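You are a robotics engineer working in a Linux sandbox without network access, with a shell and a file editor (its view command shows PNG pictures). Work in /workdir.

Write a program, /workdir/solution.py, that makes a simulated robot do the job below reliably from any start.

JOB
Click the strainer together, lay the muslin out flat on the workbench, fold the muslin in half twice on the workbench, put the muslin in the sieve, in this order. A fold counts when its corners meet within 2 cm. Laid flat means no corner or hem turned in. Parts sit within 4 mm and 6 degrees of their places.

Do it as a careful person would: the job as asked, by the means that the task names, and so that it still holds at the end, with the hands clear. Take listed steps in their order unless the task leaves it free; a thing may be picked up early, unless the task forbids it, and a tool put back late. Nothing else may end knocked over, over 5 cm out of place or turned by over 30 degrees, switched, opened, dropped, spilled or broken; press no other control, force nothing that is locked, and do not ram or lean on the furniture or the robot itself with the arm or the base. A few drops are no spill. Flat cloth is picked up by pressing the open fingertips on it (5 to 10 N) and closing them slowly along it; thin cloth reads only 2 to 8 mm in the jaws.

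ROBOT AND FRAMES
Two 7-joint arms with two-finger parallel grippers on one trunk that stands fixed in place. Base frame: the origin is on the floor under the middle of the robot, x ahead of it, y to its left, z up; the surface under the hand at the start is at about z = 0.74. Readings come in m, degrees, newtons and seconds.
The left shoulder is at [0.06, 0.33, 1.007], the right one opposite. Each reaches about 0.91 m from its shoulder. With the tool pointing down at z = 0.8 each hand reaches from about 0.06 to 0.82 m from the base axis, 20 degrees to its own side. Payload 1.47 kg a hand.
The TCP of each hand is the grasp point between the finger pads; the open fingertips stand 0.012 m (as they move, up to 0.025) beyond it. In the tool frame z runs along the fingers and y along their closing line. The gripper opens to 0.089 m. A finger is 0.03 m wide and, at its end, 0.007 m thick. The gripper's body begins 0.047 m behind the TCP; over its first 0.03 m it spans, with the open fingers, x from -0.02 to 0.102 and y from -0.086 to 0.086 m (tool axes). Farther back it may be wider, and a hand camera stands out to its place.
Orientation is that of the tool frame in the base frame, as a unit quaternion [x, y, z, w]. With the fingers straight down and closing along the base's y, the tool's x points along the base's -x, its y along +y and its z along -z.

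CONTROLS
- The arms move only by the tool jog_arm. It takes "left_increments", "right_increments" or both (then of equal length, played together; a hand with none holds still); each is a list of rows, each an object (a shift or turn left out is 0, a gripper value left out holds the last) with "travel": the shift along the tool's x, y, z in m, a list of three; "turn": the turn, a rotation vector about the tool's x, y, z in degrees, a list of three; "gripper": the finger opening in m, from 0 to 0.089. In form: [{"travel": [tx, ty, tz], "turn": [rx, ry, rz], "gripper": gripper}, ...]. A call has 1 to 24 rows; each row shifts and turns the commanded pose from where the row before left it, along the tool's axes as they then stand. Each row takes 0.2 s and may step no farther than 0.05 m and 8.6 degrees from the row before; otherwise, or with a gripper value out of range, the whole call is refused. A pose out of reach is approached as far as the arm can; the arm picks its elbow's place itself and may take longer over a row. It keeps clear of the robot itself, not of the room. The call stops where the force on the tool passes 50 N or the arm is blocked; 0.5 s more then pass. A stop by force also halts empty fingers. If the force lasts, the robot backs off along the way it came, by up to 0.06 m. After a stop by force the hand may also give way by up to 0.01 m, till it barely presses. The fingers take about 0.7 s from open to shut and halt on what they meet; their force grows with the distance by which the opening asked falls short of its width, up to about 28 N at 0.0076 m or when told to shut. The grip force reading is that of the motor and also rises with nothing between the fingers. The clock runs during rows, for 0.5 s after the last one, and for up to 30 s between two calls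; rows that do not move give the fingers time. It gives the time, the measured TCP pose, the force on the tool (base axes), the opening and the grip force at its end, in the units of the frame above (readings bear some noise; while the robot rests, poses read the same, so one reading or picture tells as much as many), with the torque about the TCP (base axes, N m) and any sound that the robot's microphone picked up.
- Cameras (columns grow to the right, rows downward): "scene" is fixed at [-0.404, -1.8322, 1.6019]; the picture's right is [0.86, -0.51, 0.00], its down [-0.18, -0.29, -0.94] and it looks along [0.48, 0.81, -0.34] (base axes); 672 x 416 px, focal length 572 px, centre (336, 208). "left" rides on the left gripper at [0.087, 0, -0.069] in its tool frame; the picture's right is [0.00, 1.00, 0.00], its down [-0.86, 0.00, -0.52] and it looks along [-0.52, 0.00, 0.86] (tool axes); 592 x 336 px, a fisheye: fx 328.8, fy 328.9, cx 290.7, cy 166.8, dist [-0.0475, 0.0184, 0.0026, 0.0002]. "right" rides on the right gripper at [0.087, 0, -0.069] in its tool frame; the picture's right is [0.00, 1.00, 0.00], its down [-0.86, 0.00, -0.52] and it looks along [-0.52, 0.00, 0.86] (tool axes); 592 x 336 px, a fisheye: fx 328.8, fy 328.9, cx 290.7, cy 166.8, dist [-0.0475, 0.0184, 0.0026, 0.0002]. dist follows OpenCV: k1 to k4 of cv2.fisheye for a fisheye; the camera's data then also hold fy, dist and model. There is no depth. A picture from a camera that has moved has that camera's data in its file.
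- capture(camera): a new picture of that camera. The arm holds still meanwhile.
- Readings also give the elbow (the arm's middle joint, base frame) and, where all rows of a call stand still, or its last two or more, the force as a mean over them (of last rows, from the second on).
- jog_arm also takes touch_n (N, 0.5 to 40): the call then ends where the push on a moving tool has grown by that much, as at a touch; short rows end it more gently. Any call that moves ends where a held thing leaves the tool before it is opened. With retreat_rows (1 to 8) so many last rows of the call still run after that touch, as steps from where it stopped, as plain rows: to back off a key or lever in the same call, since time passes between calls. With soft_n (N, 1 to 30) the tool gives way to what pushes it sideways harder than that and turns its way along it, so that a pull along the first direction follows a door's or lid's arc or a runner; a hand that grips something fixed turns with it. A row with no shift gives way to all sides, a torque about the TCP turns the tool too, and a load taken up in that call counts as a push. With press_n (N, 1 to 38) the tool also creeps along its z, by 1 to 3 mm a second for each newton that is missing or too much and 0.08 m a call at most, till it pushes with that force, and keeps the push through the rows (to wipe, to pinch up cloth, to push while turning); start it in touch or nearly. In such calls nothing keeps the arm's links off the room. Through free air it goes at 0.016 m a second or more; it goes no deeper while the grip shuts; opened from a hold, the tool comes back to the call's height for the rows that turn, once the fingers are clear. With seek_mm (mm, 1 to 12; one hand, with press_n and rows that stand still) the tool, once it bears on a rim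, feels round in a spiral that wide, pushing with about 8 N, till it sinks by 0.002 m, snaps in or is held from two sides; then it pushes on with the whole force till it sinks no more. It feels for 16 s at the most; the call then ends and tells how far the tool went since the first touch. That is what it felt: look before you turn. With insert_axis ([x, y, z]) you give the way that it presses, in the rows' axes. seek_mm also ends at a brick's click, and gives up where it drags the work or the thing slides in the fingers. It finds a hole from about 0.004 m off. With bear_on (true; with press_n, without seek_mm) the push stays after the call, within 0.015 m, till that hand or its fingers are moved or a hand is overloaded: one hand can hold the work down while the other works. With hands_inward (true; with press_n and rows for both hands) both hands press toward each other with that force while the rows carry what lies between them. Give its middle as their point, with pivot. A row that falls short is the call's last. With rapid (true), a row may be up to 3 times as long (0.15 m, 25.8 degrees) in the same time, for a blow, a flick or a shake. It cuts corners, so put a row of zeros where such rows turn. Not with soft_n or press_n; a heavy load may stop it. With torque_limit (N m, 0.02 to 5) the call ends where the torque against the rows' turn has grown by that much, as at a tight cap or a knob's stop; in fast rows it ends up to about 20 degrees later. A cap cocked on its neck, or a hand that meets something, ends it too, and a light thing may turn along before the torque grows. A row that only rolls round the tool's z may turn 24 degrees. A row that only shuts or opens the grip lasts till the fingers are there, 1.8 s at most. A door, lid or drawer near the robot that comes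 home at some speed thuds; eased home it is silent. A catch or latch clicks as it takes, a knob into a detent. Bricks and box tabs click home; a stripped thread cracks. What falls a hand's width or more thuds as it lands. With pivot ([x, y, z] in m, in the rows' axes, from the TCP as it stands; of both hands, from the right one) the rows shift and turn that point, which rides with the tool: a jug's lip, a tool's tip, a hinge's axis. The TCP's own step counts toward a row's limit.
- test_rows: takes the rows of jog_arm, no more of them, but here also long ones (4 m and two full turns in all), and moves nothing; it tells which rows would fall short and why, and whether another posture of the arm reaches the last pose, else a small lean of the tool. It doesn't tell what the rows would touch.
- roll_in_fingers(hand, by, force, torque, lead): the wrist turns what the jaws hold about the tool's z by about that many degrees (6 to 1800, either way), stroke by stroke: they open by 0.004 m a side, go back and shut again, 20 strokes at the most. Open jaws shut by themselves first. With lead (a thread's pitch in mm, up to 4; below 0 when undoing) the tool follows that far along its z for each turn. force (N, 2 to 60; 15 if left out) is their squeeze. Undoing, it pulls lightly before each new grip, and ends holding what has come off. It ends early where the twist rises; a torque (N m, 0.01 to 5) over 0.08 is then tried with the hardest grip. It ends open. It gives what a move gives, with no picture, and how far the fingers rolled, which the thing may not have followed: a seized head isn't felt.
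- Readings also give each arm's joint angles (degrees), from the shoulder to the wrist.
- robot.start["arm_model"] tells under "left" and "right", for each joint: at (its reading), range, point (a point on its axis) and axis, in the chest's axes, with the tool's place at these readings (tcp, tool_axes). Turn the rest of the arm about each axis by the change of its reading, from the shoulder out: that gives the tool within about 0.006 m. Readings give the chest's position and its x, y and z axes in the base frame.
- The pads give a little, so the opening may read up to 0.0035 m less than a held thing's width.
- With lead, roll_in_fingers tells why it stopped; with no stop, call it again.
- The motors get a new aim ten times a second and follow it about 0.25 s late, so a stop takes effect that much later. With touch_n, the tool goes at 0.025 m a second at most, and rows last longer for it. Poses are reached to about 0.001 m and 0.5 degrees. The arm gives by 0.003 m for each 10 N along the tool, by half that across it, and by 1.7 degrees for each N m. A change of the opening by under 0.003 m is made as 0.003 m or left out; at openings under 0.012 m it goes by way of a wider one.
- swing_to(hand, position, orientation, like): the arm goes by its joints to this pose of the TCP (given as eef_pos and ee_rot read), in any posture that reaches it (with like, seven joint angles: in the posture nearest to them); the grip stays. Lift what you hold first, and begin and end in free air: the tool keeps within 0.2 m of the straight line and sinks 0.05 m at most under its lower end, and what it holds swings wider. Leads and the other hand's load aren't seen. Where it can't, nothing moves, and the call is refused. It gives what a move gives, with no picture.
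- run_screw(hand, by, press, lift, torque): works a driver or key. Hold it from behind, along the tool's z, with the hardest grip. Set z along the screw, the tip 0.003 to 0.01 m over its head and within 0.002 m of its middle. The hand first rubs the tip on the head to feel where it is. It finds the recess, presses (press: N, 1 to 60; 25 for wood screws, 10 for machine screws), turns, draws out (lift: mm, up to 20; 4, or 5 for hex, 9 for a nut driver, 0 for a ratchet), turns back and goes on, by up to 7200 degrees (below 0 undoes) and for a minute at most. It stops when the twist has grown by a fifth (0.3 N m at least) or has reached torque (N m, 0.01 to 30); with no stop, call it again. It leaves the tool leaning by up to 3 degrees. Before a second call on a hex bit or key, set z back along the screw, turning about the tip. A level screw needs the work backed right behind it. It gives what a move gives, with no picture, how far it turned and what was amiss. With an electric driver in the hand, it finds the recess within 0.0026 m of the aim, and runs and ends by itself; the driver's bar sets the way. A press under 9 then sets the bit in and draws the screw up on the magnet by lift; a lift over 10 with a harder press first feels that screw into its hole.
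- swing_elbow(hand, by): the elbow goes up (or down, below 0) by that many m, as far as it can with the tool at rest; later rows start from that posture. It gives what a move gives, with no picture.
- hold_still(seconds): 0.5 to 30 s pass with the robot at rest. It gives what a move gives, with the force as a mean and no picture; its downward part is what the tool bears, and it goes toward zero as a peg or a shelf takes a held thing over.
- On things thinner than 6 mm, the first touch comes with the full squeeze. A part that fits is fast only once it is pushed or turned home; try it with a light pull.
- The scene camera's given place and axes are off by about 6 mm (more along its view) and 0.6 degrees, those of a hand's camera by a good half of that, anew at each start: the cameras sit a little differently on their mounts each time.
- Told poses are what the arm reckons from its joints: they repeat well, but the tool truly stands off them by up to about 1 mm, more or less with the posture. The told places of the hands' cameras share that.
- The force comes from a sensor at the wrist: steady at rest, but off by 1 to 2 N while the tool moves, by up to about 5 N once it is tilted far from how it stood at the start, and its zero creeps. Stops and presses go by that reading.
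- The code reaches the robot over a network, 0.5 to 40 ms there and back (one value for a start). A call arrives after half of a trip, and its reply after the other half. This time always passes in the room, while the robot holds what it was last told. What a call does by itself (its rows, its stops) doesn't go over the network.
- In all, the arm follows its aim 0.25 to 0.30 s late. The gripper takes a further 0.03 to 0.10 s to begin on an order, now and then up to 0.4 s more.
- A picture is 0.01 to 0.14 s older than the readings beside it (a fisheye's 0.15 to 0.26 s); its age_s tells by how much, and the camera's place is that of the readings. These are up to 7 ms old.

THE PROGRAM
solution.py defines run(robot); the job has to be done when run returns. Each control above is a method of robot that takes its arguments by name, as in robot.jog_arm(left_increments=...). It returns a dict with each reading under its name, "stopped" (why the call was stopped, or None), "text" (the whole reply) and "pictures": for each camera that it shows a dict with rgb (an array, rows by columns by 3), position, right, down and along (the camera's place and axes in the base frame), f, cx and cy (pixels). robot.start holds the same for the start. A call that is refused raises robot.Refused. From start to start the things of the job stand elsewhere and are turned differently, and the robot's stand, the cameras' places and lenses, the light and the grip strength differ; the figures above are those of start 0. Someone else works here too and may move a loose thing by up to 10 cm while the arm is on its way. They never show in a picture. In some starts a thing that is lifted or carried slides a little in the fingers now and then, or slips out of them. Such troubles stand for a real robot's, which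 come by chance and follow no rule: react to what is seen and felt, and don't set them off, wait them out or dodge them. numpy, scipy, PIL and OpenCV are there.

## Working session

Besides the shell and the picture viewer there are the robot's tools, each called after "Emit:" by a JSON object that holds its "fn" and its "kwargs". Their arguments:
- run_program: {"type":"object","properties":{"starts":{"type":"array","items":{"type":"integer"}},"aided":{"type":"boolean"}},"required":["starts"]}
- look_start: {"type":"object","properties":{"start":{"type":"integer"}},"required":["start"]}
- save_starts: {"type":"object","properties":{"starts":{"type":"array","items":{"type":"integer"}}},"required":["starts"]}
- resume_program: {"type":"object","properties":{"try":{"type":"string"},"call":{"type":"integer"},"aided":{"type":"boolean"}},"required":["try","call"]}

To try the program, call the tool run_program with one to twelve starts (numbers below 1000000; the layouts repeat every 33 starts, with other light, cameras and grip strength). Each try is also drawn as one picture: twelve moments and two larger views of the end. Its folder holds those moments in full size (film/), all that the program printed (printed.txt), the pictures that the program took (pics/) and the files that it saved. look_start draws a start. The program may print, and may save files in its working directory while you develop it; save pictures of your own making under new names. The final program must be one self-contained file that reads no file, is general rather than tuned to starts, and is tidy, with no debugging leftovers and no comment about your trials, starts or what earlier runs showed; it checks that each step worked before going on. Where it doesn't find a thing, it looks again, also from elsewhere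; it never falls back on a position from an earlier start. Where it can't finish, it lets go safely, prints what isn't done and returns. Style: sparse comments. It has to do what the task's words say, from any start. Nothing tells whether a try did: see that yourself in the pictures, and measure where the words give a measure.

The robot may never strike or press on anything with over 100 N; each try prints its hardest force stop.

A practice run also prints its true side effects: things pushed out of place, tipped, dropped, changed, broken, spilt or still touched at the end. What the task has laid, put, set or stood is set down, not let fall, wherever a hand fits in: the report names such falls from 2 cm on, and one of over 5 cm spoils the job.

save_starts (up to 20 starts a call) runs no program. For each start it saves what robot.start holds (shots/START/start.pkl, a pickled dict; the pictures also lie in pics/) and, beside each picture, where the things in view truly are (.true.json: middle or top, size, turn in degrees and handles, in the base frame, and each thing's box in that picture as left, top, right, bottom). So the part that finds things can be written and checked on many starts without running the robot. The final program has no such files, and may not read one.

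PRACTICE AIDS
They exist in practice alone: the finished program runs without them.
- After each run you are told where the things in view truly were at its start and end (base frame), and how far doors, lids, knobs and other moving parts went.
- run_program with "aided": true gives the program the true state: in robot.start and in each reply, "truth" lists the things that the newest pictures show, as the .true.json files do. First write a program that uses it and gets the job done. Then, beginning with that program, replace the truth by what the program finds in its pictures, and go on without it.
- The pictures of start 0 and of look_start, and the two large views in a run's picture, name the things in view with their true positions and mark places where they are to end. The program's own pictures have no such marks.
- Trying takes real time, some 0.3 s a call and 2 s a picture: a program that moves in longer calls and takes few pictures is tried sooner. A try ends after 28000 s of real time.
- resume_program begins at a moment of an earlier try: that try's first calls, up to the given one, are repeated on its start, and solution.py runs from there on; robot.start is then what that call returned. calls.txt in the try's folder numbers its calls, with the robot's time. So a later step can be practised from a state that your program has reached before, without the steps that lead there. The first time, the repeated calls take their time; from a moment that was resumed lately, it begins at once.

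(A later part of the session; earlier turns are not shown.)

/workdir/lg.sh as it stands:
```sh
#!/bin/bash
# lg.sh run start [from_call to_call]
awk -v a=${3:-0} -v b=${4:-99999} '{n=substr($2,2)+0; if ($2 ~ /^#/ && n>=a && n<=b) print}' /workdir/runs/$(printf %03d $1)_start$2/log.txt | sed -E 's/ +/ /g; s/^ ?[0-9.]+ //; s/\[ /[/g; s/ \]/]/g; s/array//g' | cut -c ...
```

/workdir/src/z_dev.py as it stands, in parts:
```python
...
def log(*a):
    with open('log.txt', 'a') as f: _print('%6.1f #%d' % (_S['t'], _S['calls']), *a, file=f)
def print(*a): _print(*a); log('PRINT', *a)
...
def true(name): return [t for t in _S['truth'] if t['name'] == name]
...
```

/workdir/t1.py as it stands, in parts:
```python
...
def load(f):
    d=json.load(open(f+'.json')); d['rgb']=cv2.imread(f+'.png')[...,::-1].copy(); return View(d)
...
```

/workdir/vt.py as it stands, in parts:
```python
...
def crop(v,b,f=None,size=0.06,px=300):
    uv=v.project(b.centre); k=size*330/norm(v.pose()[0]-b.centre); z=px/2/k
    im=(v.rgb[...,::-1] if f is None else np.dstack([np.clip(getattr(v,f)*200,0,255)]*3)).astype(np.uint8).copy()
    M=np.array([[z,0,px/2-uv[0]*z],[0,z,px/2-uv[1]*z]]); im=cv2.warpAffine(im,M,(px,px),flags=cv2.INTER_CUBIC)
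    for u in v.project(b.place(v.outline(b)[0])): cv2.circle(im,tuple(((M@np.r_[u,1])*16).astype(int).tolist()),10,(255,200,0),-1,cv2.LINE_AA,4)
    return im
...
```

Emit:
{"fn": "resume_program", "kwargs": {"try": "036_start14", "call": 373, "aided": true}}

```text
start 14: the program ran to its end; ended at 632 s after 31 calls; force stops 0; side effects: strain tray is still touched; picture: runs/037_start14/film.png
truly, at the start (base frame, m): catch basin middle [0.421, -0.212, 0.758], turned -91.0 degrees; mesh tray middle [0.606, 0.398, 0.769], turned 1.0 degrees; drain plug middle [0.408, 0.288, 0.766], turned -171.0 degrees; stand leg middle [0.409, 0.518, 0.751], turned 151.0 degrees; stand leg middle [0.36, 0.469, 0.751], turned -161.0 degrees; stand leg middle [0.375, 0.339, 0.79], turned 92.0 degrees; stand leg middle [0.313, 0.318, 0.781], turned 28.0 degrees; muslin middle [0.661, -0.237, 0.76], its own corners [[0.753, -0.175, 0.741], [0.717, -0.287, 0.741], [0.666, -0.388, 0.755], [0.532, -0.17, 0.748]], 34% lying open; workbench top [0.68, 0.35, 0.74], turned -90.0 degrees; sieve top [0.606, 0.398, 0.764], turned 1.0 degrees; strainer board middle [0.535, 0.306, 0.751], turned -89.0 degrees; strainer leaflet middle [0.872, 0.102, 0.873], turned -83.0 degrees
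truly, at the end (base frame, m): catch basin middle [0.418, 0.022, 0.758], turned -90.0 degrees; mesh tray middle [0.418, 0.021, 0.846], turned -90.0 degrees; drain plug middle [0.418, 0.022, 0.763], turned 156.0 degrees; stand leg middle [0.5, 0.104, 0.787], turned 45.0 degrees; stand leg middle [0.336, 0.104, 0.787], turned -162.0 degrees; stand leg middle [0.499, -0.06, 0.787], turned 47.0 degrees; stand leg middle [0.335, -0.06, 0.787], turned -32.0 degrees; muslin middle [0.661, -0.237, 0.759], its own corners [[0.753, -0.175, 0.741], [0.717, -0.287, 0.741], [0.665, -0.388, 0.755], [0.53, -0.169, 0.741]], 34% lying open; workbench top [0.68, 0.35, 0.74], turned -90.0 degrees; sieve top [0.418, 0.021, 0.841], turned -90.0 degrees; strainer board middle [0.535, 0.306, 0.751], turned -89.0 degrees
start [ 0.4087 -0.0849  0.9405] [-0.1 -0.1  0.3] False [([0.411, 0.024, 0.84], -90.0, 0), ([0.412, 0.024, 0.758], -90.0, 0)]
26 [0.4129 0.0226 0.859 ] [-7.6  2.4 27.4] False [([0.413, 0.023, 0.84], -90.0, 0), ([0.413, 0.024, 0.758], -90.0, 0)]
38 [0.414  0.0222 0.8589] [-9.9  3.8 38.3] False [([0.415, 0.023, 0.84], -90.0, 0), ([0.414, 0.024, 0.758], -90.0, 0)]
26 [0.4957 0.1011 0.8589] [-6.6  2.6 26.9] False [([0.415, 0.023, 0.84], -91.0, 0), ([0.415, 0.023, 0.758], -90.0, 0)]
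38 [0.4965 0.1007 0.8587] [-8.8  2.8 37.1] False [([0.416, 0.023, 0.84], -91.0, 0), ([0.415, 0.023, 0.758], -90.0, 0)]
26 [ 0.3403 -0.057   0.8588] [-5.5  3.4 24.4] False [([0.417, 0.022, 0.84], -90.0, 0), ([0.417, 0.023, 0.758], -90.0, 0)]
38 [ 0.3416 -0.0576  0.8587] [-6.8  3.5 35.9] False [([0.418, 0.021, 0.84], -90.0, 0), ([0.418, 0.022, 0.758], -90.0, 0)]
lifted [0.4175 0.1303 0.8748] [ 0.1 -0.2 -1.3] False [([0.418, 0.021, 0.846], -90.0, 1), ([0.418, 0.022, 0.758], -90.0, 0)]
```

View /workdir/runs/037_start14/film.png

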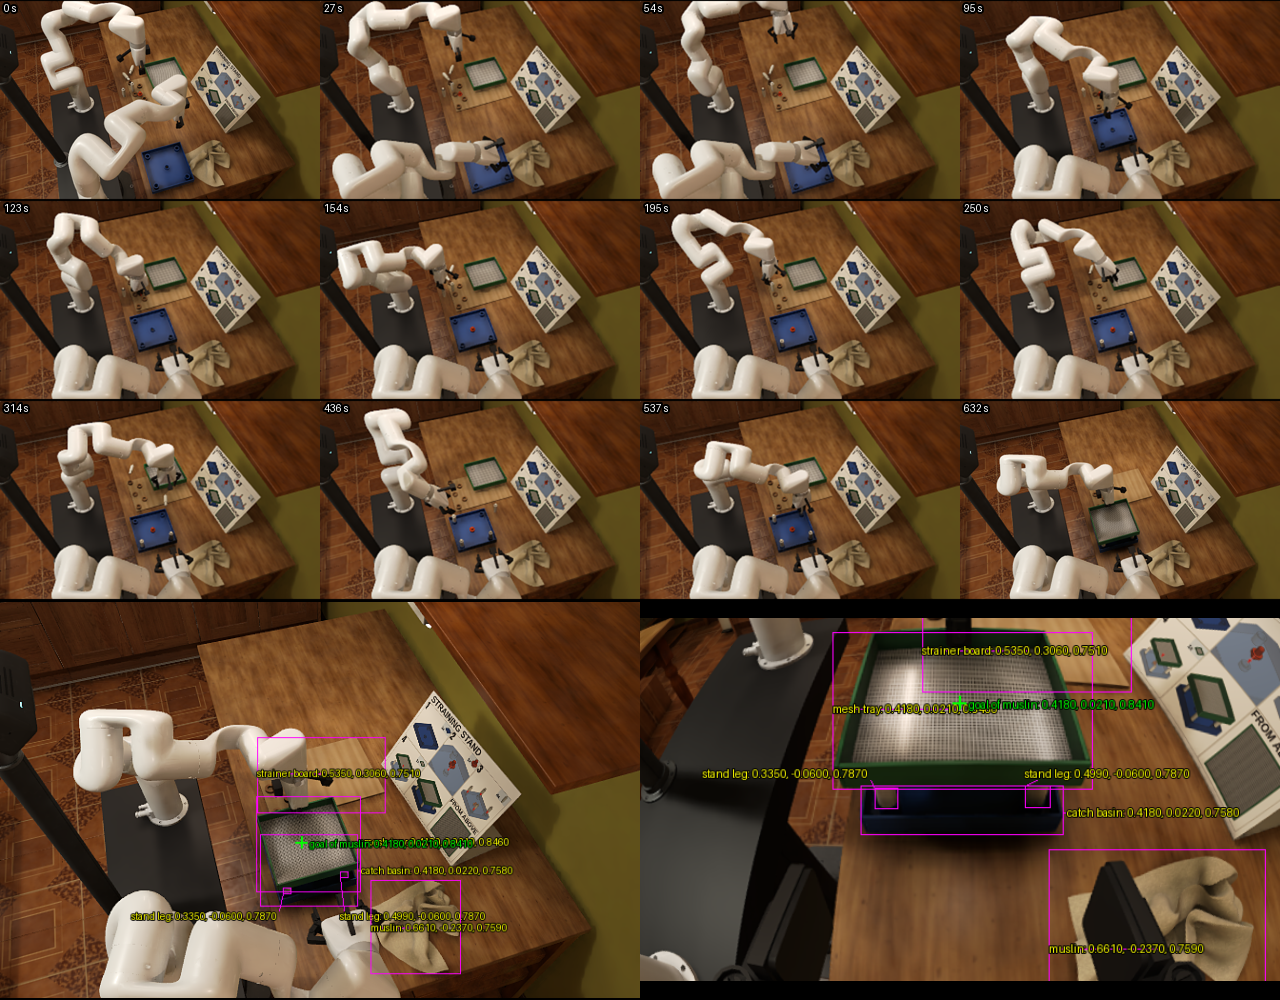

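```bash
cd /workdir && ls runs | tr '\n' ' '; ls runs/037_start14 runs/037_start14/film; python3 - <<'E'
import json,glob
for t in json.load(open(glob.glob('shots/14/pics/*scene.true.json')[0])) if isinstance(json.load(open(glob.glob('shots/14/pics/*scene.true.json')[0])),list) else json.load(open(glob.glob('shots/14/pics/*scene.true.json')[0])).items(): print(t)
E
grep -n -i "snap" runs/031_*/printed.txt runs/031_*/log.txt 2>/dev/null | cut -c1-200 | head -40
```

```text
003_start1 004_start7 005_start7 006_start7 007_start7 008_start7 009_start7 010_start7 011_start7 012_start7 013_start7 014_start7 015_start7 016_start7 017_start7 018_start7 019_start7 020_start7 021_start7 022_start7 023_start7 024_start7 025_start7 026_start7 027_start7 028_start7 029_start7 030_start7 031_start7 032_start100 032_start101 032_start102 032_start103 032_start104 032_start105 032_start106 032_start107 032_start108 032_start109 032_start110 032_start99 033_start111 033_start114 033_start117 033_start119 033_start120 033_start128 034_start1 035_start1 035_start12 035_start18 035_start20 035_start29 035_start4 035_start5 035_start7 036_start12 036_start14 036_start17 036_start18 036_start20 036_start29 036_start4 036_start5 037_start14 runs/037_start14:
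calls.txt
cap_002_right.pkl
cap_006_right.pkl
cap_009_right.pkl
cap_014_right.pkl
cap_017_right.pkl
cap_022_right.pkl
cap_025_right.pkl
cap_031_right.pkl
film
film.png
log.txt
pics
printed.txt
solution.py

runs/037_start14/film:
00_0s.png
01_27s.png
02_54s.png
03_95s.png
04_123s.png
05_154s.png
06_195s.png
07_250s.png
08_314s.png
09_436s.png
10_537s.png
11_632s.png
('time_s', 0.0)
('things', [{'name': 'catch basin', 'centre': [0.421, -0.212, 0.758], 'size': [0.22, 0.22, 0.036], 'yaw': -91.0, 'tilt': 0, 'foot_top_z': [0.74, 0.776], 'box': [297, 296, 409, 406]}, {'name': 'mesh tray', 'centre': [0.606, 0.398, 0.769], 'size': [0.224, 0.224, 0.048], 'yaw': 1.0, 'tilt': 3, 'foot_top_z': [0.739, 0.799], 'box': [303, 117, 393, 185]}, {'name': 'drain plug', 'centre': [0.408, 0.288, 0.766], 'size': [0.03, 0.03, 0.034], 'yaw': -171.0, 'tilt': 0, 'foot_top_z': [0.749, 0.783], 'box': [289, 190, 299, 200]}, {'name': 'stand leg', 'centre': [0.409, 0.518, 0.751], 'size': [0.022, 0.022, 0.082], 'yaw': 151.0, 'tilt': 90, 'foot_top_z': [0.738, 0.764], 'box': [270, 134, 282, 155]}, {'name': 'stand leg', 'centre': [0.36, 0.469, 0.751], 'size': [0.022, 0.022, 0.082], 'yaw': -161.0, 'tilt': 90, 'foot_top_z': [0.738, 0.764], 'box': [257, 150, 274, 168]}, {'name': 'stand leg', 'centre': [0.375, 0.339, 0.79], 'size': [0.022, 0.022, 0.082], 'yaw': 92.0, 'tilt': 0, 'foot_top_z': [0.749, 0.831], 'box': [274, 170, 283, 190]}, {'name': 'stand leg', 'centre': [0.313, 0.318, 0.781], 'size': [0.022, 0.022, 0.082], 'yaw': 28.0, 'tilt': 0, 'foot_top_z': [0.74, 0.822], 'box': [255, 182, 264, 202]}, {'name': 'muslin', 'centre': [0.661, -0.237, 0.76], 'corners': [[0.532, -0.17, 0.748], [0.591, -0.359, 0.743], [0.666, -0.388, 0.755], [0.745, -0.161, 0.741]], 'top_z': 0.802, 'own_corners': [[0.753, -0.175, 0.741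], [0.717, -0.287, 0.741], [0.666, -0.388, 0.755], [0.532, -0.17, 0.748]], 'lies_open': 0.34, 'box': [388, 292, 483, 390]}, {'name': 'workbench', 'top': [0.68, 0.35, 0.74], 'size': [1.48, 0.78], 'yaw': -90.0}, {'name': 'sieve', 'top': [0.606, 0.398, 0.764], 'size': [0.208, 0.208], 'yaw': 1.0}, {'name': 'strainer board', 'centre': [0.535, 0.306, 0.751], 'size': [0.25, 0.365, 0.023], 'yaw': -89.0, 'tilt': 0, 'foot_top_z': [0.74, 0.763], 'box': [265, 158, 404, 219]}, {'name': 'strainer leaflet', 'centre': [0.872, 0.102, 0.873], 'size': [0.42, 0.193, 0.265], 'yaw': -83.0, 'tilt': 0, 'foot_top_z': [0.74, 1.005], 'box': [400, 93, 548, 278]}])
runs/031_start7/printed.txt:6:    ['stops so far: 1, the hardest at 50 N'] [ 0.3058 -0.051   0.8595] [-1.5  1.1  7.9] [0.03, 0.13, -0.03] 0.0 snap
runs/031_start7/printed.txt:7:    ['heard: snap', 'stops so far: 1, the hardest at 50 N'] [ 0.3062 -0.0523  0.8584] [-2.4  1.9 15. ] [0.04, 0.19, 0.04] 0.0 snap
runs/031_start7/printed.txt:8:    ['stops so far: 1, the hardest at 50 N'] [ 0.3063 -0.0526  0.8583] [-4.6  5.6 23.9] [0.12, 0.27, 0.06] 0.0 snap
runs/031_start7/printed.txt:9:    ['stops so far: 1, the hardest at 50 N'] [ 0.3079 -0.0549  0.8582] [-4.   6.9 36. ] [0.18, 0.39, 0.06] 0.0 snap
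runs/031_start7/printed.txt:11:    ['stops so far: 1, the hardest at 50 N'] [0.4765 0.1061 0.8585] [-2.7  1.8  8.2] [0.04, 0.12, -0.04] 0.0 snap
runs/031_start7/printed.txt:12:    ['stops so far: 1, the hardest at 50 N'] [0.477  0.1058 0.8584] [-3.8  2.3 14.7] [0.08, 0.22, -0.09] 0.0 snap
runs/031_start7/printed.txt:13:    ['stops so far: 1, the hardest at 50 N'] [0.4784 0.1047 0.8584] [-6.7  4.2 25. ] [0.1, 0.39, -0.14] 0.0 snap
runs/031_start7/printed.txt:14:    ['stops so far: 1, the hardest at 50 N'] [0.4803 0.1035 0.8582] [-8.2  5.3 37.9] [0.14, 0.62, -0.16] 0.0 snap
runs/031_start7/printed.txt:16:    ['stops so far: 1, the hardest at 50 N'] [ 0.4194 -0.0002  0.8584] [-1.4  1.9  7.9] [0.06, 0.09, -0.02] 0.0 snap
runs/031_start7/printed.txt:17:    ['stops so far: 1, the hardest at 50 N'] [ 0.4195 -0.0004  0.8583] [-4.   4.4 15.4] [0.13, 0.2, 0.0] 0.0 snap
runs/031_start7/printed.txt:18:    ['stops so far: 1, the hardest at 50 N'] [ 0.4202 -0.0012  0.8584] [-6.3  5.7 24.3] [0.15, 0.34, -0.02] 0.0 snap
runs/031_start7/printed.txt:19:    ['stops so far: 1, the hardest at 50 N'] [ 0.4221 -0.0031  0.8582] [-6.9  6.8 36.4] [0.18, 0.52, -0.22] 0.0 snap
runs/031_start7/log.txt:17:   !! ['heard: snap', 'stops so far: 1, the hardest at 50 N']
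runs/031_start7/log.txt:23:   !! ['heard: snap', 'stops so far: 1, the hardest at 50 N']
```

```bash
cd /workdir && cat runs/031_start7/printed.txt | cut -c1-260; grep -n -i snap runs/0{27,28,29,30}_start7/log.txt | cut -c1-120; cat runs/030_start7/printed.txt | cut -c1-240 | tail -40; ls tmp | grep -i -E "leaf" 
```

```text
    ['stops so far: 1, the hardest at 50 N'] [ 0.4635 -0.0501  0.861 ] [-2.2  2.6  8.9] [0.09, 0.2, -0.01] 0.0 None
    ['stops so far: 1, the hardest at 50 N'] [ 0.4641 -0.0506  0.8608] [-2.8  4.  13.9] [0.11, 0.3, -0.06] 0.0 None
    ['stops so far: 1, the hardest at 50 N'] [ 0.4647 -0.0517  0.8605] [-4.4  5.1 24.1] [0.16, 0.48, -0.06] 0.0 None
    ['stops so far: 1, the hardest at 50 N'] [ 0.4665 -0.0535  0.8601] [-6.8  7.6 37.6] [0.23, 0.7, -0.04] 0.0 None
pressed 196.7 [('asin', [0.39, 0.03, 0.758], -92.0, 0), ('tray', [0.39, 0.03, 0.841], 178.0, 0)]
    ['stops so far: 1, the hardest at 50 N'] [ 0.3058 -0.051   0.8595] [-1.5  1.1  7.9] [0.03, 0.13, -0.03] 0.0 snap
    ['heard: snap', 'stops so far: 1, the hardest at 50 N'] [ 0.3062 -0.0523  0.8584] [-2.4  1.9 15. ] [0.04, 0.19, 0.04] 0.0 snap
    ['stops so far: 1, the hardest at 50 N'] [ 0.3063 -0.0526  0.8583] [-4.6  5.6 23.9] [0.12, 0.27, 0.06] 0.0 snap
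    ['stops so far: 1, the hardest at 50 N'] [ 0.3079 -0.0549  0.8582] [-4.   6.9 36. ] [0.18, 0.39, 0.06] 0.0 snap
pressed 206.5 [('asin', [0.392, 0.027, 0.758], -92.0, 0), ('tray', [0.391, 0.028, 0.84], 178.0, 0)]
    ['stops so far: 1, the hardest at 50 N'] [0.4765 0.1061 0.8585] [-2.7  1.8  8.2] [0.04, 0.12, -0.04] 0.0 snap
    ['stops so far: 1, the hardest at 50 N'] [0.477  0.1058 0.8584] [-3.8  2.3 14.7] [0.08, 0.22, -0.09] 0.0 snap
    ['stops so far: 1, the hardest at 50 N'] [0.4784 0.1047 0.8584] [-6.7  4.2 25. ] [0.1, 0.39, -0.14] 0.0 snap
    ['stops so far: 1, the hardest at 50 N'] [0.4803 0.1035 0.8582] [-8.2  5.3 37.9] [0.14, 0.62, -0.16] 0.0 snap
pressed 216.6 [('asin', [0.394, 0.026, 0.758], -92.0, 0), ('tray', [0.394, 0.026, 0.84], 178.0, 0)]
    ['stops so far: 1, the hardest at 50 N'] [ 0.4194 -0.0002  0.8584] [-1.4  1.9  7.9] [0.06, 0.09, -0.02] 0.0 snap
    ['stops so far: 1, the hardest at 50 N'] [ 0.4195 -0.0004  0.8583] [-4.   4.4 15.4] [0.13, 0.2, 0.0] 0.0 snap
    ['stops so far: 1, the hardest at 50 N'] [ 0.4202 -0.0012  0.8584] [-6.3  5.7 24.3] [0.15, 0.34, -0.02] 0.0 snap
    ['stops so far: 1, the hardest at 50 N'] [ 0.4221 -0.0031  0.8582] [-6.9  6.8 36.4] [0.18, 0.52, -0.22] 0.0 snap
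pressed 226.3 [('asin', [0.397, 0.023, 0.758], -92.0, 0), ('tray', [0.397, 0.023, 0.84], 178.0, 0)]
runs/029_start7/log.txt:17:   !! ['the left tool went since the first touch: [-0.0005, -0.0004, -0.0139]', 'heard: snap'
runs/029_start7/log.txt:56:   !! ['the left tool went since the first touch: [-0.0016, -0.0015, -0.0222]', 'heard: snap'
runs/030_start7/log.txt:12:   !! ['heard: snap']
runs/030_start7/log.txt:18:   !! ['heard: snap']
    ['stopped in row 14 (left hand): the held thing left the tool; the comma'] [0.3343 0.3724 0.8491] [-0.1 -0.1  0. ] [0.0, 0.0, 0.0] 0.0
    [] [0.3074 0.1196 0.8362] [-0.1  0.   0. ] [-0.01, -0.02, -0.01] 0.0
    [] [0.3073 0.1208 0.8104] [0.1 0.2 0.1] [-0.03, 0.01, 0.0] 0.0
press 134.8 [('asin', [0.384, 0.036, 0.758], -92.0, 0), (' leg', [0.33, 0.384, 0.76], 20.0, 90), (' leg', [0.469, 0.114, 0.787], -170.0, 0), (' leg', [0.299, -0.042, 0.788], -54.0, 0), (' leg', [0.463, -0.05, 0.788], 112.0, 0)]
    [] [0.3114 0.1173 0.7921] [-1.   0.4 19.6] [0.11, 0.06, 0.02] 0.0
press 136.9 [('asin', [0.389, 0.033, 0.758], -92.0, 0), (' leg', [0.33, 0.384, 0.76], 20.0, 90), (' leg', [0.474, 0.112, 0.787], -170.0, 0), (' leg', [0.304, -0.045, 0.788], -54.0, 0), (' leg', [0.467, -0.052, 0.788], 112.0, 0)]
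    [] [0.3115 0.1172 0.792 ] [-4.4  4.  29.8] [0.16, 0.13, 0.01] 0.0
press 139.1 [('asin', [0.389, 0.033, 0.758], -92.0, 0), (' leg', [0.33, 0.384, 0.76], 20.0, 90), (' leg', [0.474, 0.112, 0.787], -170.0, 0), (' leg', [0.304, -0.045, 0.788], -54.0, 0), (' leg', [0.467, -0.052, 0.788], 112.0, 0)]
    [] [ 0.3019 -0.0473  0.8531] [0.  0.6 8.2] [-0.01, -0.03, 0.0] 0.0
    ['heard: snap'] [ 0.3017 -0.0481  0.852 ] [-1.4  2.2 15.5] [0.05, -0.04, 0.03] 0.0
    [] [ 0.3028 -0.0499  0.852 ] [-2.7  6.8 30.5] [0.15, 0.02, 0.01] 0.0
    [] [ 0.4668 -0.0494  0.8529] [-0.3  0.7  8. ] [0.0, -0.04, 0.0] 0.0
    ['heard: snap'] [ 0.4674 -0.0503  0.8519] [-2.   2.2 15. ] [0.05, 0.02, 0.02] 0.0
    [] [ 0.4677 -0.0507  0.8517] [-6.   7.3 28.8] [0.19, 0.05, 0.05] 0.0
    [] [0.4688 0.1122 0.852 ] [-1.6  1.1  8.2] [0.04, 0.05, -0.01] 0.0
    [] [0.4689 0.1122 0.852 ] [-3.1  2.1 14.4] [0.08, 0.11, -0.01] 0.0
    [] [0.4704 0.1113 0.8521] [-6.7  3.3 30. ] [0.15, 0.22, 0.0] 0.0
pressed 166.3 [('asin', [0.388, 0.032, 0.758], -90.0, 0), (' leg', [0.33, 0.384, 0.76], 20.0, 90), (' leg', [0.469, 0.114, 0.787], -167.0, 0), (' leg', [0.306, -0.051, 0.787], -52.0, 0), (' leg', [0.47, -0.05, 0.787], 115.0, 0)]
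    [] [0.5352 0.4341 0.7977] [-0.1 -0.1  0.2] [0.01, -0.03, 0.0] 0.03
    [] [0.5348 0.4341 0.7973] [-0.4  0.1  2.2] [-0.01, 0.34, -0.01] 0.0048
    [] [0.5335 0.4344 0.8931] [-0.1  0.1 -2.3] [0.21, 0.01, 0.0] 0.0048
lift 175.5 [('tray', [0.54, 0.325, 0.867], -176.0, 1)]
    [] [0.3878 0.1424 0.8909] [ 0.1  0.4 -2.3] [0.17, 0.02, -0.01] 0.0053
over 180.5 [('asin', [0.388, 0.032, 0.758], -90.0, 0), ('tray', [0.386, 0.032, 0.865], 180.0, 1)]
    ['stopped in row 16 (left hand): the force on the tool changed by as muc'] [0.3877 0.1419 0.8646] [ 0.3 -0.5 -1.4] [0.07, 0.04, 0.11] 0.0053
touch 184.3 [('asin', [0.388, 0.032, 0.758], -90.0, 0), ('tray', [0.387, 0.032, 0.84], 180.0, 0)]
```

```bash
cd /workdir && for r in runs/03[4-6]_*; do echo $r $(grep -c "heard: .*snap" $r/log.txt) $(grep -n "heard: .*snap" $r/log.txt | awk '{print $3}' | tr '\n' ' ') tray at $(grep "tray stop" $r/log.txt | awk '{print $2}' | tr '\n' ' '); done; ls runs/036_start14/pics | head -30
```

```text
runs/034_start1 4 #73 #93 #113 #141 tray at
runs/035_start1 5 #81 #103 #125 #146 #186 tray at
runs/035_start12 3 #80 #103 #174 tray at
runs/035_start18 2 #146 #228 tray at
runs/035_start20 2 #79 #155 tray at
runs/035_start29 3 #79 #102 #165 tray at
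runs/035_start4 1 #204 tray at
runs/035_start5 4 #122 #143 #229 #249 tray at
runs/035_start7 5 #80 #101 #123 #144 #257 tray at
runs/036_start12 5 #85 #108 #129 #151 #278 tray at #359 #478 #558 #629
runs/036_start14 5 #84 #106 #128 #209 #346 tray at #371 #445 #560 #685
runs/036_start17 5 #231 #252 #274 #295 #316 tray at #341 #466 #525 #584
runs/036_start18 5 #103 #125 #208 #230 #326 tray at #350 #421 #492 #563 #688
runs/036_start20 1 #213 tray at
runs/036_start29 5 #85 #217 #239 #276 #317 tray at #343 #414 #485 #556 #627 #704
runs/036_start4 5 #84 #106 #129 #152 #183 tray at #206 #332 #462
runs/036_start5 5 #155 #177 #200 #222 #352 tray at #376 #447 #518 #590 #661
000_left.json
000_left.png
000_right.json
000_right.png
000_scene.json
000_scene.png
006_right.json
006_right.png
010_right.json
010_right.png
013_right.json
013_right.png
017_right.json
017_right.png
021_right.json
021_right.png
025_left.json
025_left.png
028_left.json
028_left.png
032_left.json
032_left.png
035_left.json
035_left.png
039_left.json
039_left.png
042_left.json
042_left.png
046_left.json
046_left.png
```

```bash
cd /workdir && cat runs/031_start7/log.txt | cut -c1-200 | head -40; tail -30 runs/031_start7/solution.py; cat runs/031_start7/calls.txt | tail -45 | cut -c1-160 | head -24
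```

```text
   !! ['stops so far: 1, the hardest at 50 N']
   left at [0.3878 0.1413 0.8717] err [ 0.  -0.3  0. ] [ 0.8  0.6 -0.1] [  8 -10  22 144   5  45  26] F [0.0, 0.0, -0.1] g 0.03 0.1 t 184.5 wall 2
   !! ['stops so far: 1, the hardest at 50 N']
   left at [0.3871 0.1416 0.9113] err [-0.7  0.3 -0.4] [-0.   0.1  0.1] [  8 -15  22 141   6  53  25] F [0.1, 0.2, -0.4] g 0.03 0.0 t 185.4 wall 3
   !! ['stops so far: 1, the hardest at 50 N']
   left at [0.3871 0.1416 0.9113] err [0. 0. 0.] [ 0.  -0.  -0.1] [  8 -15  22 141   6  53  25] F [0.0, 0.0, -0.2] g 0.0 19.8 t 186.6 wall 3
   !! ['stops so far: 1, the hardest at 50 N']
   left at [ 0.4629 -0.0502  0.8654] err [-0.2 -0.4  0.9] [ 0.  -0.1  0. ] [ 19  24  27 105 -14  54  53] F [-0.3, -0.3, 0.1] g 0.0 19.1 t 188.7 wall 4
   !! ['stops so far: 1, the hardest at 50 N']
   left at [ 0.4635 -0.0501  0.861 ] err [ 0.6  0.1 -4.4] [-0.  -0.1  0.1] [ 19  25  27 105 -14  53  52] F [-2.2, 2.6, 8.9] g 0.0 18.2 t 190.5 wall 6
   !! ['stops so far: 1, the hardest at 50 N']
   left at [ 0.4641 -0.0506  0.8608] err [ 0.6 -0.5 -0.2] [-0.1  0.1  0.1] [ 19  25  27 105 -14  53  52] F [-2.8, 4.0, 13.9] g 0.0 17.9 t 192.2 wall 9
   !! ['stops so far: 1, the hardest at 50 N']
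   left at [ 0.4647 -0.0517  0.8605] err [ 0.6 -1.1 -0.3] [-0.2  0.  -0. ] [ 19  25  27 105 -14  53  52] F [-4.4, 5.1, 24.1] g 0.0 17.7 t 194.0 wall 11
   !! ['stops so far: 1, the hardest at 50 N']
   left at [ 0.4665 -0.0535  0.8601] err [ 1.8 -1.8 -0.4] [-0.1  0.  -0. ] [ 20  26  27 104 -14  53  52] F [-6.8, 7.6, 37.6] g 0.0 18.0 t 195.7 wall 14
   !! ['heard: snap', 'stops so far: 1, the hardest at 50 N']
   left at [ 0.4597 -0.0459  0.8808] err [ -3.4   3.9 -24.2] [ 0.6 -0.   0. ] [ 19  22  27 106 -12  55  52] F [0.0, -0.2, -0.3] g 0.0 19.9 t 196.7 wall 15
   !! ['stops so far: 1, the hardest at 50 N']
   left at [ 0.3044 -0.0502  0.865 ] err [-0.8 -1.1  0.5] [-0.  -0.1  0.1] [ 23   6  34 129  -5  46  60] F [-0.2, -0.1, 0.1] g 0.0 19.4 t 198.4 wall 17
   !! ['stops so far: 1, the hardest at 50 N']
   left at [ 0.3058 -0.051   0.8595] err [ 1.4 -0.8 -5.5] [-0.2  0.   0.1] [ 23   7  34 129  -5  45  61] F [-1.5, 1.1, 7.9] g 0.0 17.8 t 200.2 wall 20
   !! ['heard: snap', 'stops so far: 1, the hardest at 50 N']
   left at [ 0.3062 -0.0523  0.8584] err [ 0.4 -1.3 -1.1] [-0.2  0.2 -0.1] [ 24   7  34 130  -6  45  61] F [-2.4, 1.9, 15.0] g 0.0 17.4 t 201.9 wall 23
   !! ['stops so far: 1, the hardest at 50 N']
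   left at [ 0.3063 -0.0526  0.8583] err [ 0.1 -0.3 -0.1] [ 0.   0.  -0.1] [ 24   7  34 129  -6  45  61] F [-4.6, 5.6, 23.9] g 0.0 18.3 t 203.7 wall 27
   !! ['stops so far: 1, the hardest at 50 N']
   left at [ 0.3079 -0.0549  0.8582] err [ 1.6 -2.3 -0.1] [-0.2  0.1 -0. ] [ 24   7  34 129  -6  44  61] F [-4.0, 6.9, 36.0] g 0.0 18.4 t 205.4 wall 29
   !! ['stops so far: 1, the hardest at 50 N']
   left at [ 0.3026 -0.0444  0.8861] err [ -2.6   4.7 -18.9] [ 0.7 -0.2  0. ] [ 23   2  34 129  -2  49  58] F [0.0, -0.1, -0.2] g 0.0 19.4 t 206.5 wall 30
   !! ['stops so far: 1, the hardest at 50 N']
   left at [0.4769 0.106  0.864 ] err [ 0.1 -0.1 -0.5] [-0.2 -0.1 -0.2] [  9   9  20 125  -4  47  31] F [0.2, 0.1, -0.1] g 0.0 19.3 t 208.7 wall 32
   !! ['stops so far: 1, the hardest at 50 N']
   left at [0.4765 0.1061 0.8585] err [-0.4  0.1 -5.5] [0.1 0.1 0.1] [  9  10  20 125  -5  46  32] F [-2.7, 1.8, 8.2] g 0.0 17.8 t 210.4 wall 34
   !! ['stops so far: 1, the hardest at 50 N']
   left at [0.477  0.1058 0.8584] err [ 0.5 -0.3 -0.1] [-0.1  0.1  0.1] [  9  10  20 125  -5  46  32] F [-3.8, 2.3, 14.7] g 0.0 18.0 t 212.2 wall 37
   !! ['stops so far: 1, the hardest at 50 N']
   left at [0.4784 0.1047 0.8584] err [ 1.4 -1.1  0. ] [-0.  -0.   0.1] [  9  10  20 125  -5  46  31] F [-6.7, 4.2, 25.0] g 0.0 18.1 t 213.9 wall 40
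   !! ['stops so far: 1, the hardest at 50 N']
   left at [0.4803 0.1035 0.8582] err [ 1.9 -1.2 -0.2] [-0.2  0.1 -0. ] [  9  10  20 124  -5  46  31] F [-8.2, 5.3, 37.9] g 0.0 18.0 t 215.7 wall 43
    b.play({h: [(P, R)] * 1 + [(P + xyz(d, 0) * f, rot('z', turn * f) @ R) for f in np.linspace(0, 1, k + 1)[1:]]}, press_n=n)
    b.move(h, b.pos(h) + UP * 0.10)
def az(v): return np.degrees(np.arctan2(v[1], v[0]))
def wrap(a): return (a + 180) % 360 - 180
def scoop(b, h, XE, Y, yaw=-90):
    sg = 1 if yaw == -90 else -1
    R = ori(yaw, 0, -33 * sg); W = 0.085
    def low(x, z, w): return (np.array([x, Y, z]) + sg * R[:, 1] * w / 2 - R[:, 2] * tip(w), R, w)
    b.go({h: [low(XE - 0.02, 0.82, W), low(XE - 0.036, 0.745, W), low(XE - 0.024, 0.725, W), low(XE - 0.004, 0.712, W)]}, step=0.02)
    b.play({h: [low(XE - 0.004, z, W) for z in np.linspace(0.712, 0.745, 7)] + [low(XE - 0.004, 0.745, g) for g in np.linspace(W, 0.0, 12)]})
def tipat(x, y, z, roll, yaw=-90):
    R = ori(yaw, 0, roll if yaw == -90 else -roll); return (np.array([x, y, z]) - R[:, 2] * 0.0245, R, None)
def run(robot):
    b = Bot(robot)
    def rep(tag, *names):
        print(tag, b.s['time'], [(t['name'][-4:], t['centre'], t['yaw'], t['tilt']) for t in b.truth if t['name'] in names])
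    def txt(): print('   ', [l[:70] for l in b.s['text'].split('\n') if not l.startswith(('time', 'left_', 'right_', 'chest', 'right joints', 'left joints', 'truth', 'taken'))], b.pos('left'), b.force('left'), b.s['left_moment'], b.s['left_opening'], b.s.get('heard'))
    h = 'left'
    b.cap('right')
    def sock(sx, sy, off=0):
        B = b.thing('catch basin')[0]; c = np.array(B['centre']); a = (B['yaw'] + 45) % 90 - 45
        return c + rot('z', a) @ [sx * 0.082 + off, sy * 0.082, 0]
    b.grip(h, 0.03); b.move(h, b.pos(h) + UP * 0.04); b.grip(h, 0)
    for sx, sy in ((1, -1), (-1, -1), (1, 1), (0.3, -0.3)):
        s = sock(sx, sy)
        b.go({h: [(xyz(s, 0.905),), (xyz(s, 0.835 + 0.0245 + 0.005),)]})
        for n in (8, 15, 25, 38):
            b.play({h: [(b.pos(h), b.rot(h))] * 6}, press_n=n); txt()
        b.move(h, xyz(s, 0.905))
        b.cap('right'); rep('pressed', 'mesh tray', 'catch basin')
132 170.6 s jog_arm
133 170.6 s capture
134 171.5 s jog_arm
135 171.6 s capture
136 172.7 s jog_arm
137 172.7 s capture
138 175.3 s jog_arm
139 175.3 s capture
140 175.3 s capture
141 180.2 s jog_arm
142 180.3 s capture
143 180.3 s capture
144 183.3 s jog_arm
145 183.3 s capture
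146 184.5 s jog_arm
147 185.4 s jog_arm
148 186.6 s jog_arm
149 188.7 s jog_arm
150 190.5 s jog_arm
151 192.2 s jog_arm
152 194.0 s jog_arm
153 195.7 s jog_arm
154 196.7 s jog_arm
155 196.7 s capture
```

View /workdir/runs/031_start7/film.png

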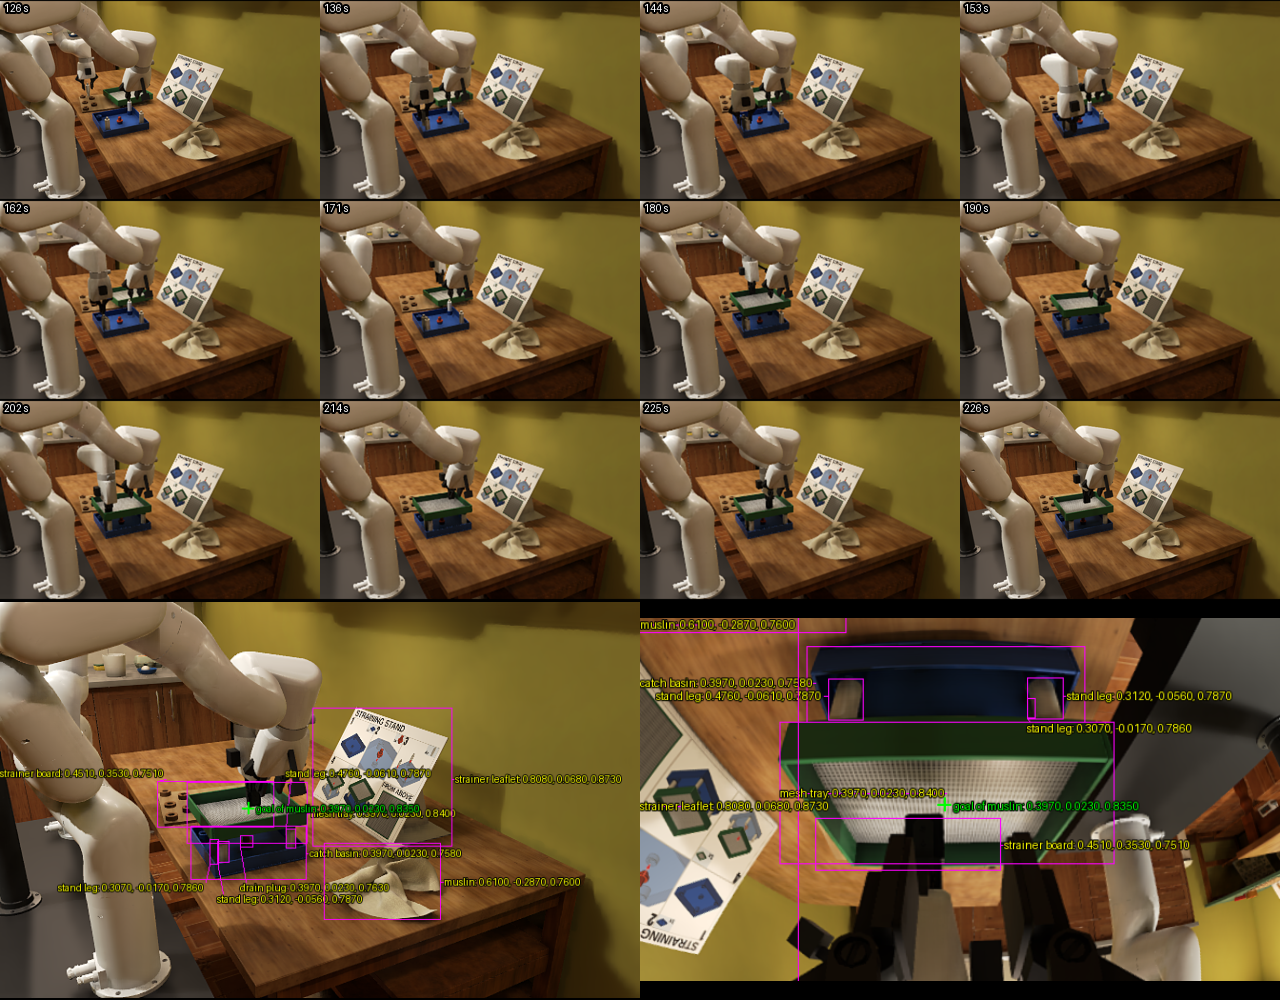

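```bash
cd /workdir && python3 - <<'E'
from PIL import Image
import glob
fs=sorted(glob.glob('runs/036_start14/pics/*.png'))
print(len(fs))
im=[Image.open('runs/036_start14/pics/%s.png'%n) for n in ('021_right','028_left','039_left')]
f=Image.open('runs/037_start14/film/03_95s.png'); print(f.size)
W=Image.new('RGB',(1184,900))
for i,x in enumerate(im): W.paste(x,(0,i*300))
w,h=f.size
W.paste(f.crop((int(w*.56),int(h*.2),int(w*.85),int(h*.7))).resize((592,640),Image.LANCZOS),(592,0))
W.save('tmp/a.png')
E
ls tmp | head -80 | tr '\n' ' '
```

```text
174
(640, 400)
a.png a.txt b.txt m.jpg m2.jpg s100.jpg s101.jpg 
```

View /workdir/tmp/a.png

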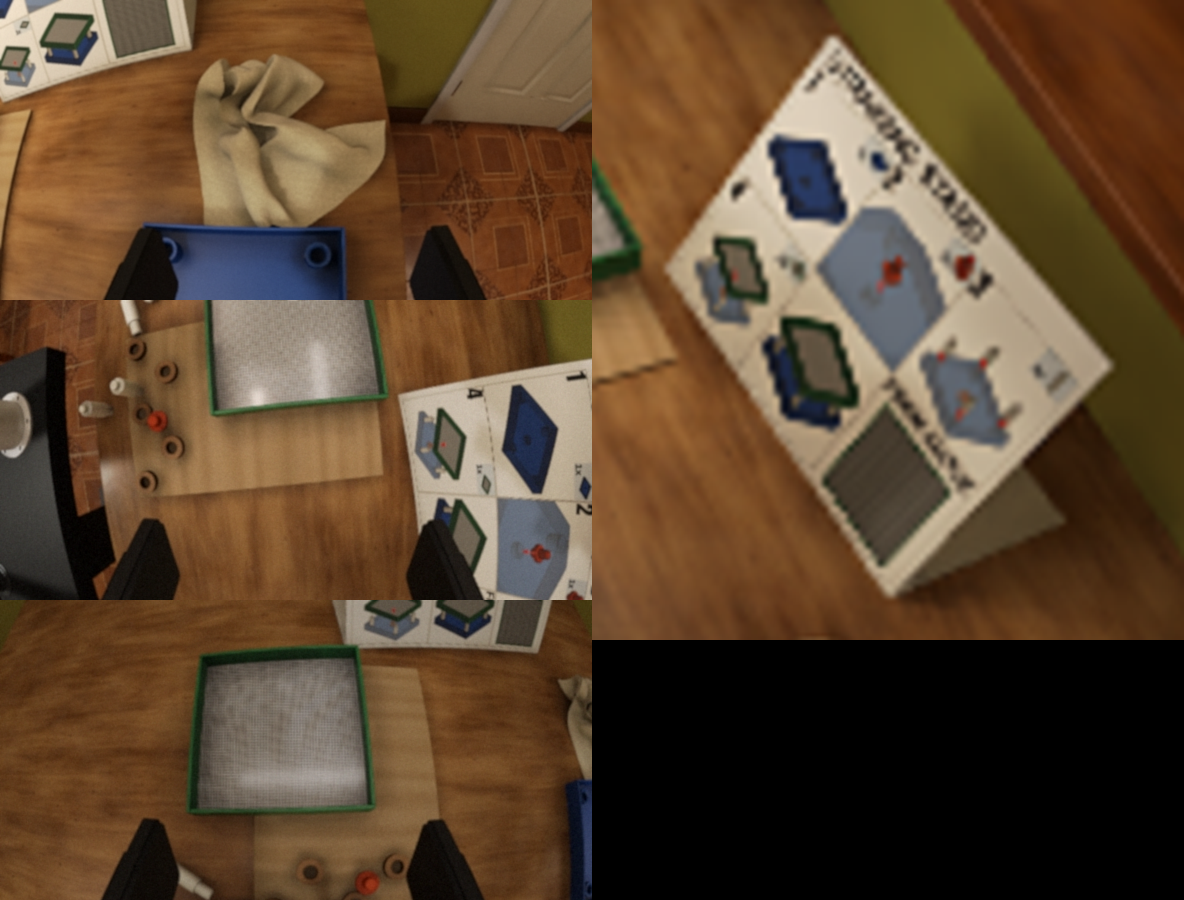

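```bash
cd /workdir && python3 - <<'E'
import pickle,glob,re,numpy as np
for d in sorted(glob.glob('runs/036_*')):
    L=open(d+'/log.txt').read()
    stops=[int(x) for x in re.findall(r'#(\d+) tray stop',L)]
    caps=sorted(glob.glob(d+'/cap_*.pkl'))
    for s in stops:
        for c in caps:
            if int(c.split('cap_')[1].split('_')[0])>s:
                t=pickle.load(open(c,'rb'))[1].get('truth',[])
                T=[x for x in t if x['name']=='mesh tray']; B=[x for x in t if x['name']=='catch basin']
                if T and B:
                    print(d,s,c[-13:],np.round((np.array(T[0]['centre'])-B[0]['centre'])*1000),(T[0]['yaw']-B[0]['yaw'])%360,T[0]['tilt']); break
E
```

```text
runs/036_start12 359 _383_left.pkl [ 1.  1. 82.] 0.0 0
runs/036_start12 478 _502_left.pkl [ 0. -1. 82.] 0.0 0
runs/036_start12 558 _582_left.pkl [ 0. -1. 82.] 0.0 0
runs/036_start14 371 _395_left.pkl [ 1. -1. 82.] 0.0 0
runs/036_start14 445 _469_left.pkl [  4. -24.  80.] 0.0 0
runs/036_start14 560 _584_left.pkl [  0. -22.  82.] 0.0 0
runs/036_start17 341 _365_left.pkl [ 1. -1. 82.] 270.0 0
runs/036_start17 466 _478_left.pkl [-7.  7. 94.] 269.0 0
runs/036_start17 525 _537_left.pkl [-8.  7. 94.] 269.0 0
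runs/036_start17 584 _608_left.pkl [-16.  11.  86.] 267.0 4
runs/036_start18 350 _374_left.pkl [ 1. -1. 82.] 0.0 0
runs/036_start18 421 _445_left.pkl [ 1. -1. 82.] 0.0 0
runs/036_start18 492 _516_left.pkl [ 1.  0. 82.] 0.0 0
runs/036_start18 563 _587_left.pkl [-15.  10.  82.] 0.0 0
runs/036_start29 343 _367_left.pkl [ 1.  0. 82.] 90.0 0
runs/036_start29 414 _438_left.pkl [ 1. -1. 82.] 90.0 0
runs/036_start29 485 _509_left.pkl [ 0.  0. 82.] 90.0 0
runs/036_start29 556 _580_left.pkl [-12.  13.  82.] 90.0 0
runs/036_start29 627 _651_left.pkl [-17.  17.  80.] 90.0 0
runs/036_start4 206 _230_left.pkl [ 1.  0. 82.] 180.0 0
runs/036_start4 332 _356_left.pkl [ 1.  0. 82.] 180.0 0
runs/036_start4 462 _486_left.pkl [ 1.  0. 82.] 180.0 0
runs/036_start5 376 _400_left.pkl [ 1. -1. 82.] 90.0 0
runs/036_start5 447 _471_left.pkl [ 0. -1. 82.] 90.0 0
runs/036_start5 518 _542_left.pkl [ 1. -1. 82.] 90.0 0
runs/036_start5 590 _614_left.pkl [-17.  14.  86.] 86.0 4
runs/036_start5 661 _685_left.pkl [-16.  16.  82.] 89.0 0
```

```bash
cd /workdir && for s in 18 14; do echo == $s; W=150 ./lg.sh 36 $s 0 350 | grep -v ' \. ' | grep -v -E "rim|patch|before pick|picked|carry|refit" | grep -E -B5 "PRINT" | cut -c1-130; done
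```

```text
== 18
#38 CHECK leg [0.587 0.066 0.781] err [-1. -0.1 0.] tilt 0/0 m 1.42
#42 before drag [-0.6583 -0.4548 0.] 0.922077922077922
#63 CHECK basin [0.516 -0.095 0.758] err [-0.3 0.5 0.] tilt 0/0 yaw -0.1 m 0.91 [4.3563 2.217 -1.0664 -0.2702 0.0847 0.0911]
#65 CHECK basin [0.516 -0.095 0.758] err [-0.3 0.5 0.] tilt 0/0 yaw -0.1 m 0.91
#65 CHECK basin [0.515 -0.096 0.758] err [-1.2 -0.9 0.] tilt 0/0 yaw -0.1 m 0.86 watched
#65 PRINT trying again: the basin does not stand still in sight
--
#125 !! ['heard: snap']
#125 pressed [0.4419 -1.0903 0.5364] True
#131 before drag [-1.3907 -2.3913 0.] 0.7435897435897436
#148 CHECK basin [0.515 0.032 0.758] err [-1.1 0. 0.] tilt 0/0 yaw -0.1 m 0.98
#148 CHECK basin [0.517 0.03 0.758] err [0.6 -1.5 0.] tilt 0/0 yaw -0.6 m 0.78 watched
#148 PRINT trying again: the basin does not stand still in sight
--
#252 CHECK leg [0.592 0.135 0.823] err [0.7 0.1 -1.2] tilt 0/1 m 0.00 in hand
#254 first stop [0.3201 -0.1211 29.0572]
#255 seek from [0.5201 -0.4211 28.9572]
#256 !! ['the left tool went since the first touch: [-0.0007, -0.004, -0.0079]', 'stopped in row 6 (left hand): it sank and bears 
#256 pressed [-0.1799 -4.5211 21.2572] False
#262 PRINT trying again: the leg did not go in
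== 14
#128 !! ['heard: snap']
#128 pressed [0.9871 -1.3032 0.9364] True
#136 CHECK leg [0.36 0.469 0.751] err [-0.1 0.4 -0.] tilt 90/90 m 1.66
#136 plan leg 4 [(([0.3549, 0.4844, 0.7684]), 58, 108, 30), (([0.4819, 0.0942, 0.8027]), 32, 33, 8)]
#145 !! ['stopped in row 14 (left hand): the held thing left the tool; the commanded pose is now the measured one']
#145 PRINT trying again: stopped in row 14 (left hand): the held thing left the tool; the commanded pose is now the measured one
--
#230 CHECK leg [0.492 0.123 0.823] err [0.4 0.5 0.6] tilt 0/0 m 0.00 in hand
#232 first stop [0.386 0.4589 30.3572]
#233 seek from [0.386 0.1589 30.2572]
#234 !! ['the left tool went since the first touch: [0.0014, 0.0007, -0.0081]', 'stopped in row 6 (left hand): it sank and bears a
#234 pressed [1.886 1.0589 22.2572] False
#239 PRINT trying again: the leg did not go in
#270 CHECK leg [0.579 0.109 0.781] err [-0.3 -1.1 0.] tilt 0/0 m 1.50
#281 CHECK basin [0.41 0.024 0.758] err [0.5 0.5 0.] tilt 0/0 yaw -0.2 m 0.91
#281 CHECK basin [0.411 0.028 0.758] err [1.1 3.9 0.] tilt 0/0 yaw 0.7 m 0.53 watched
#281 PRINT trying again: the basin does not stand still in sight
```

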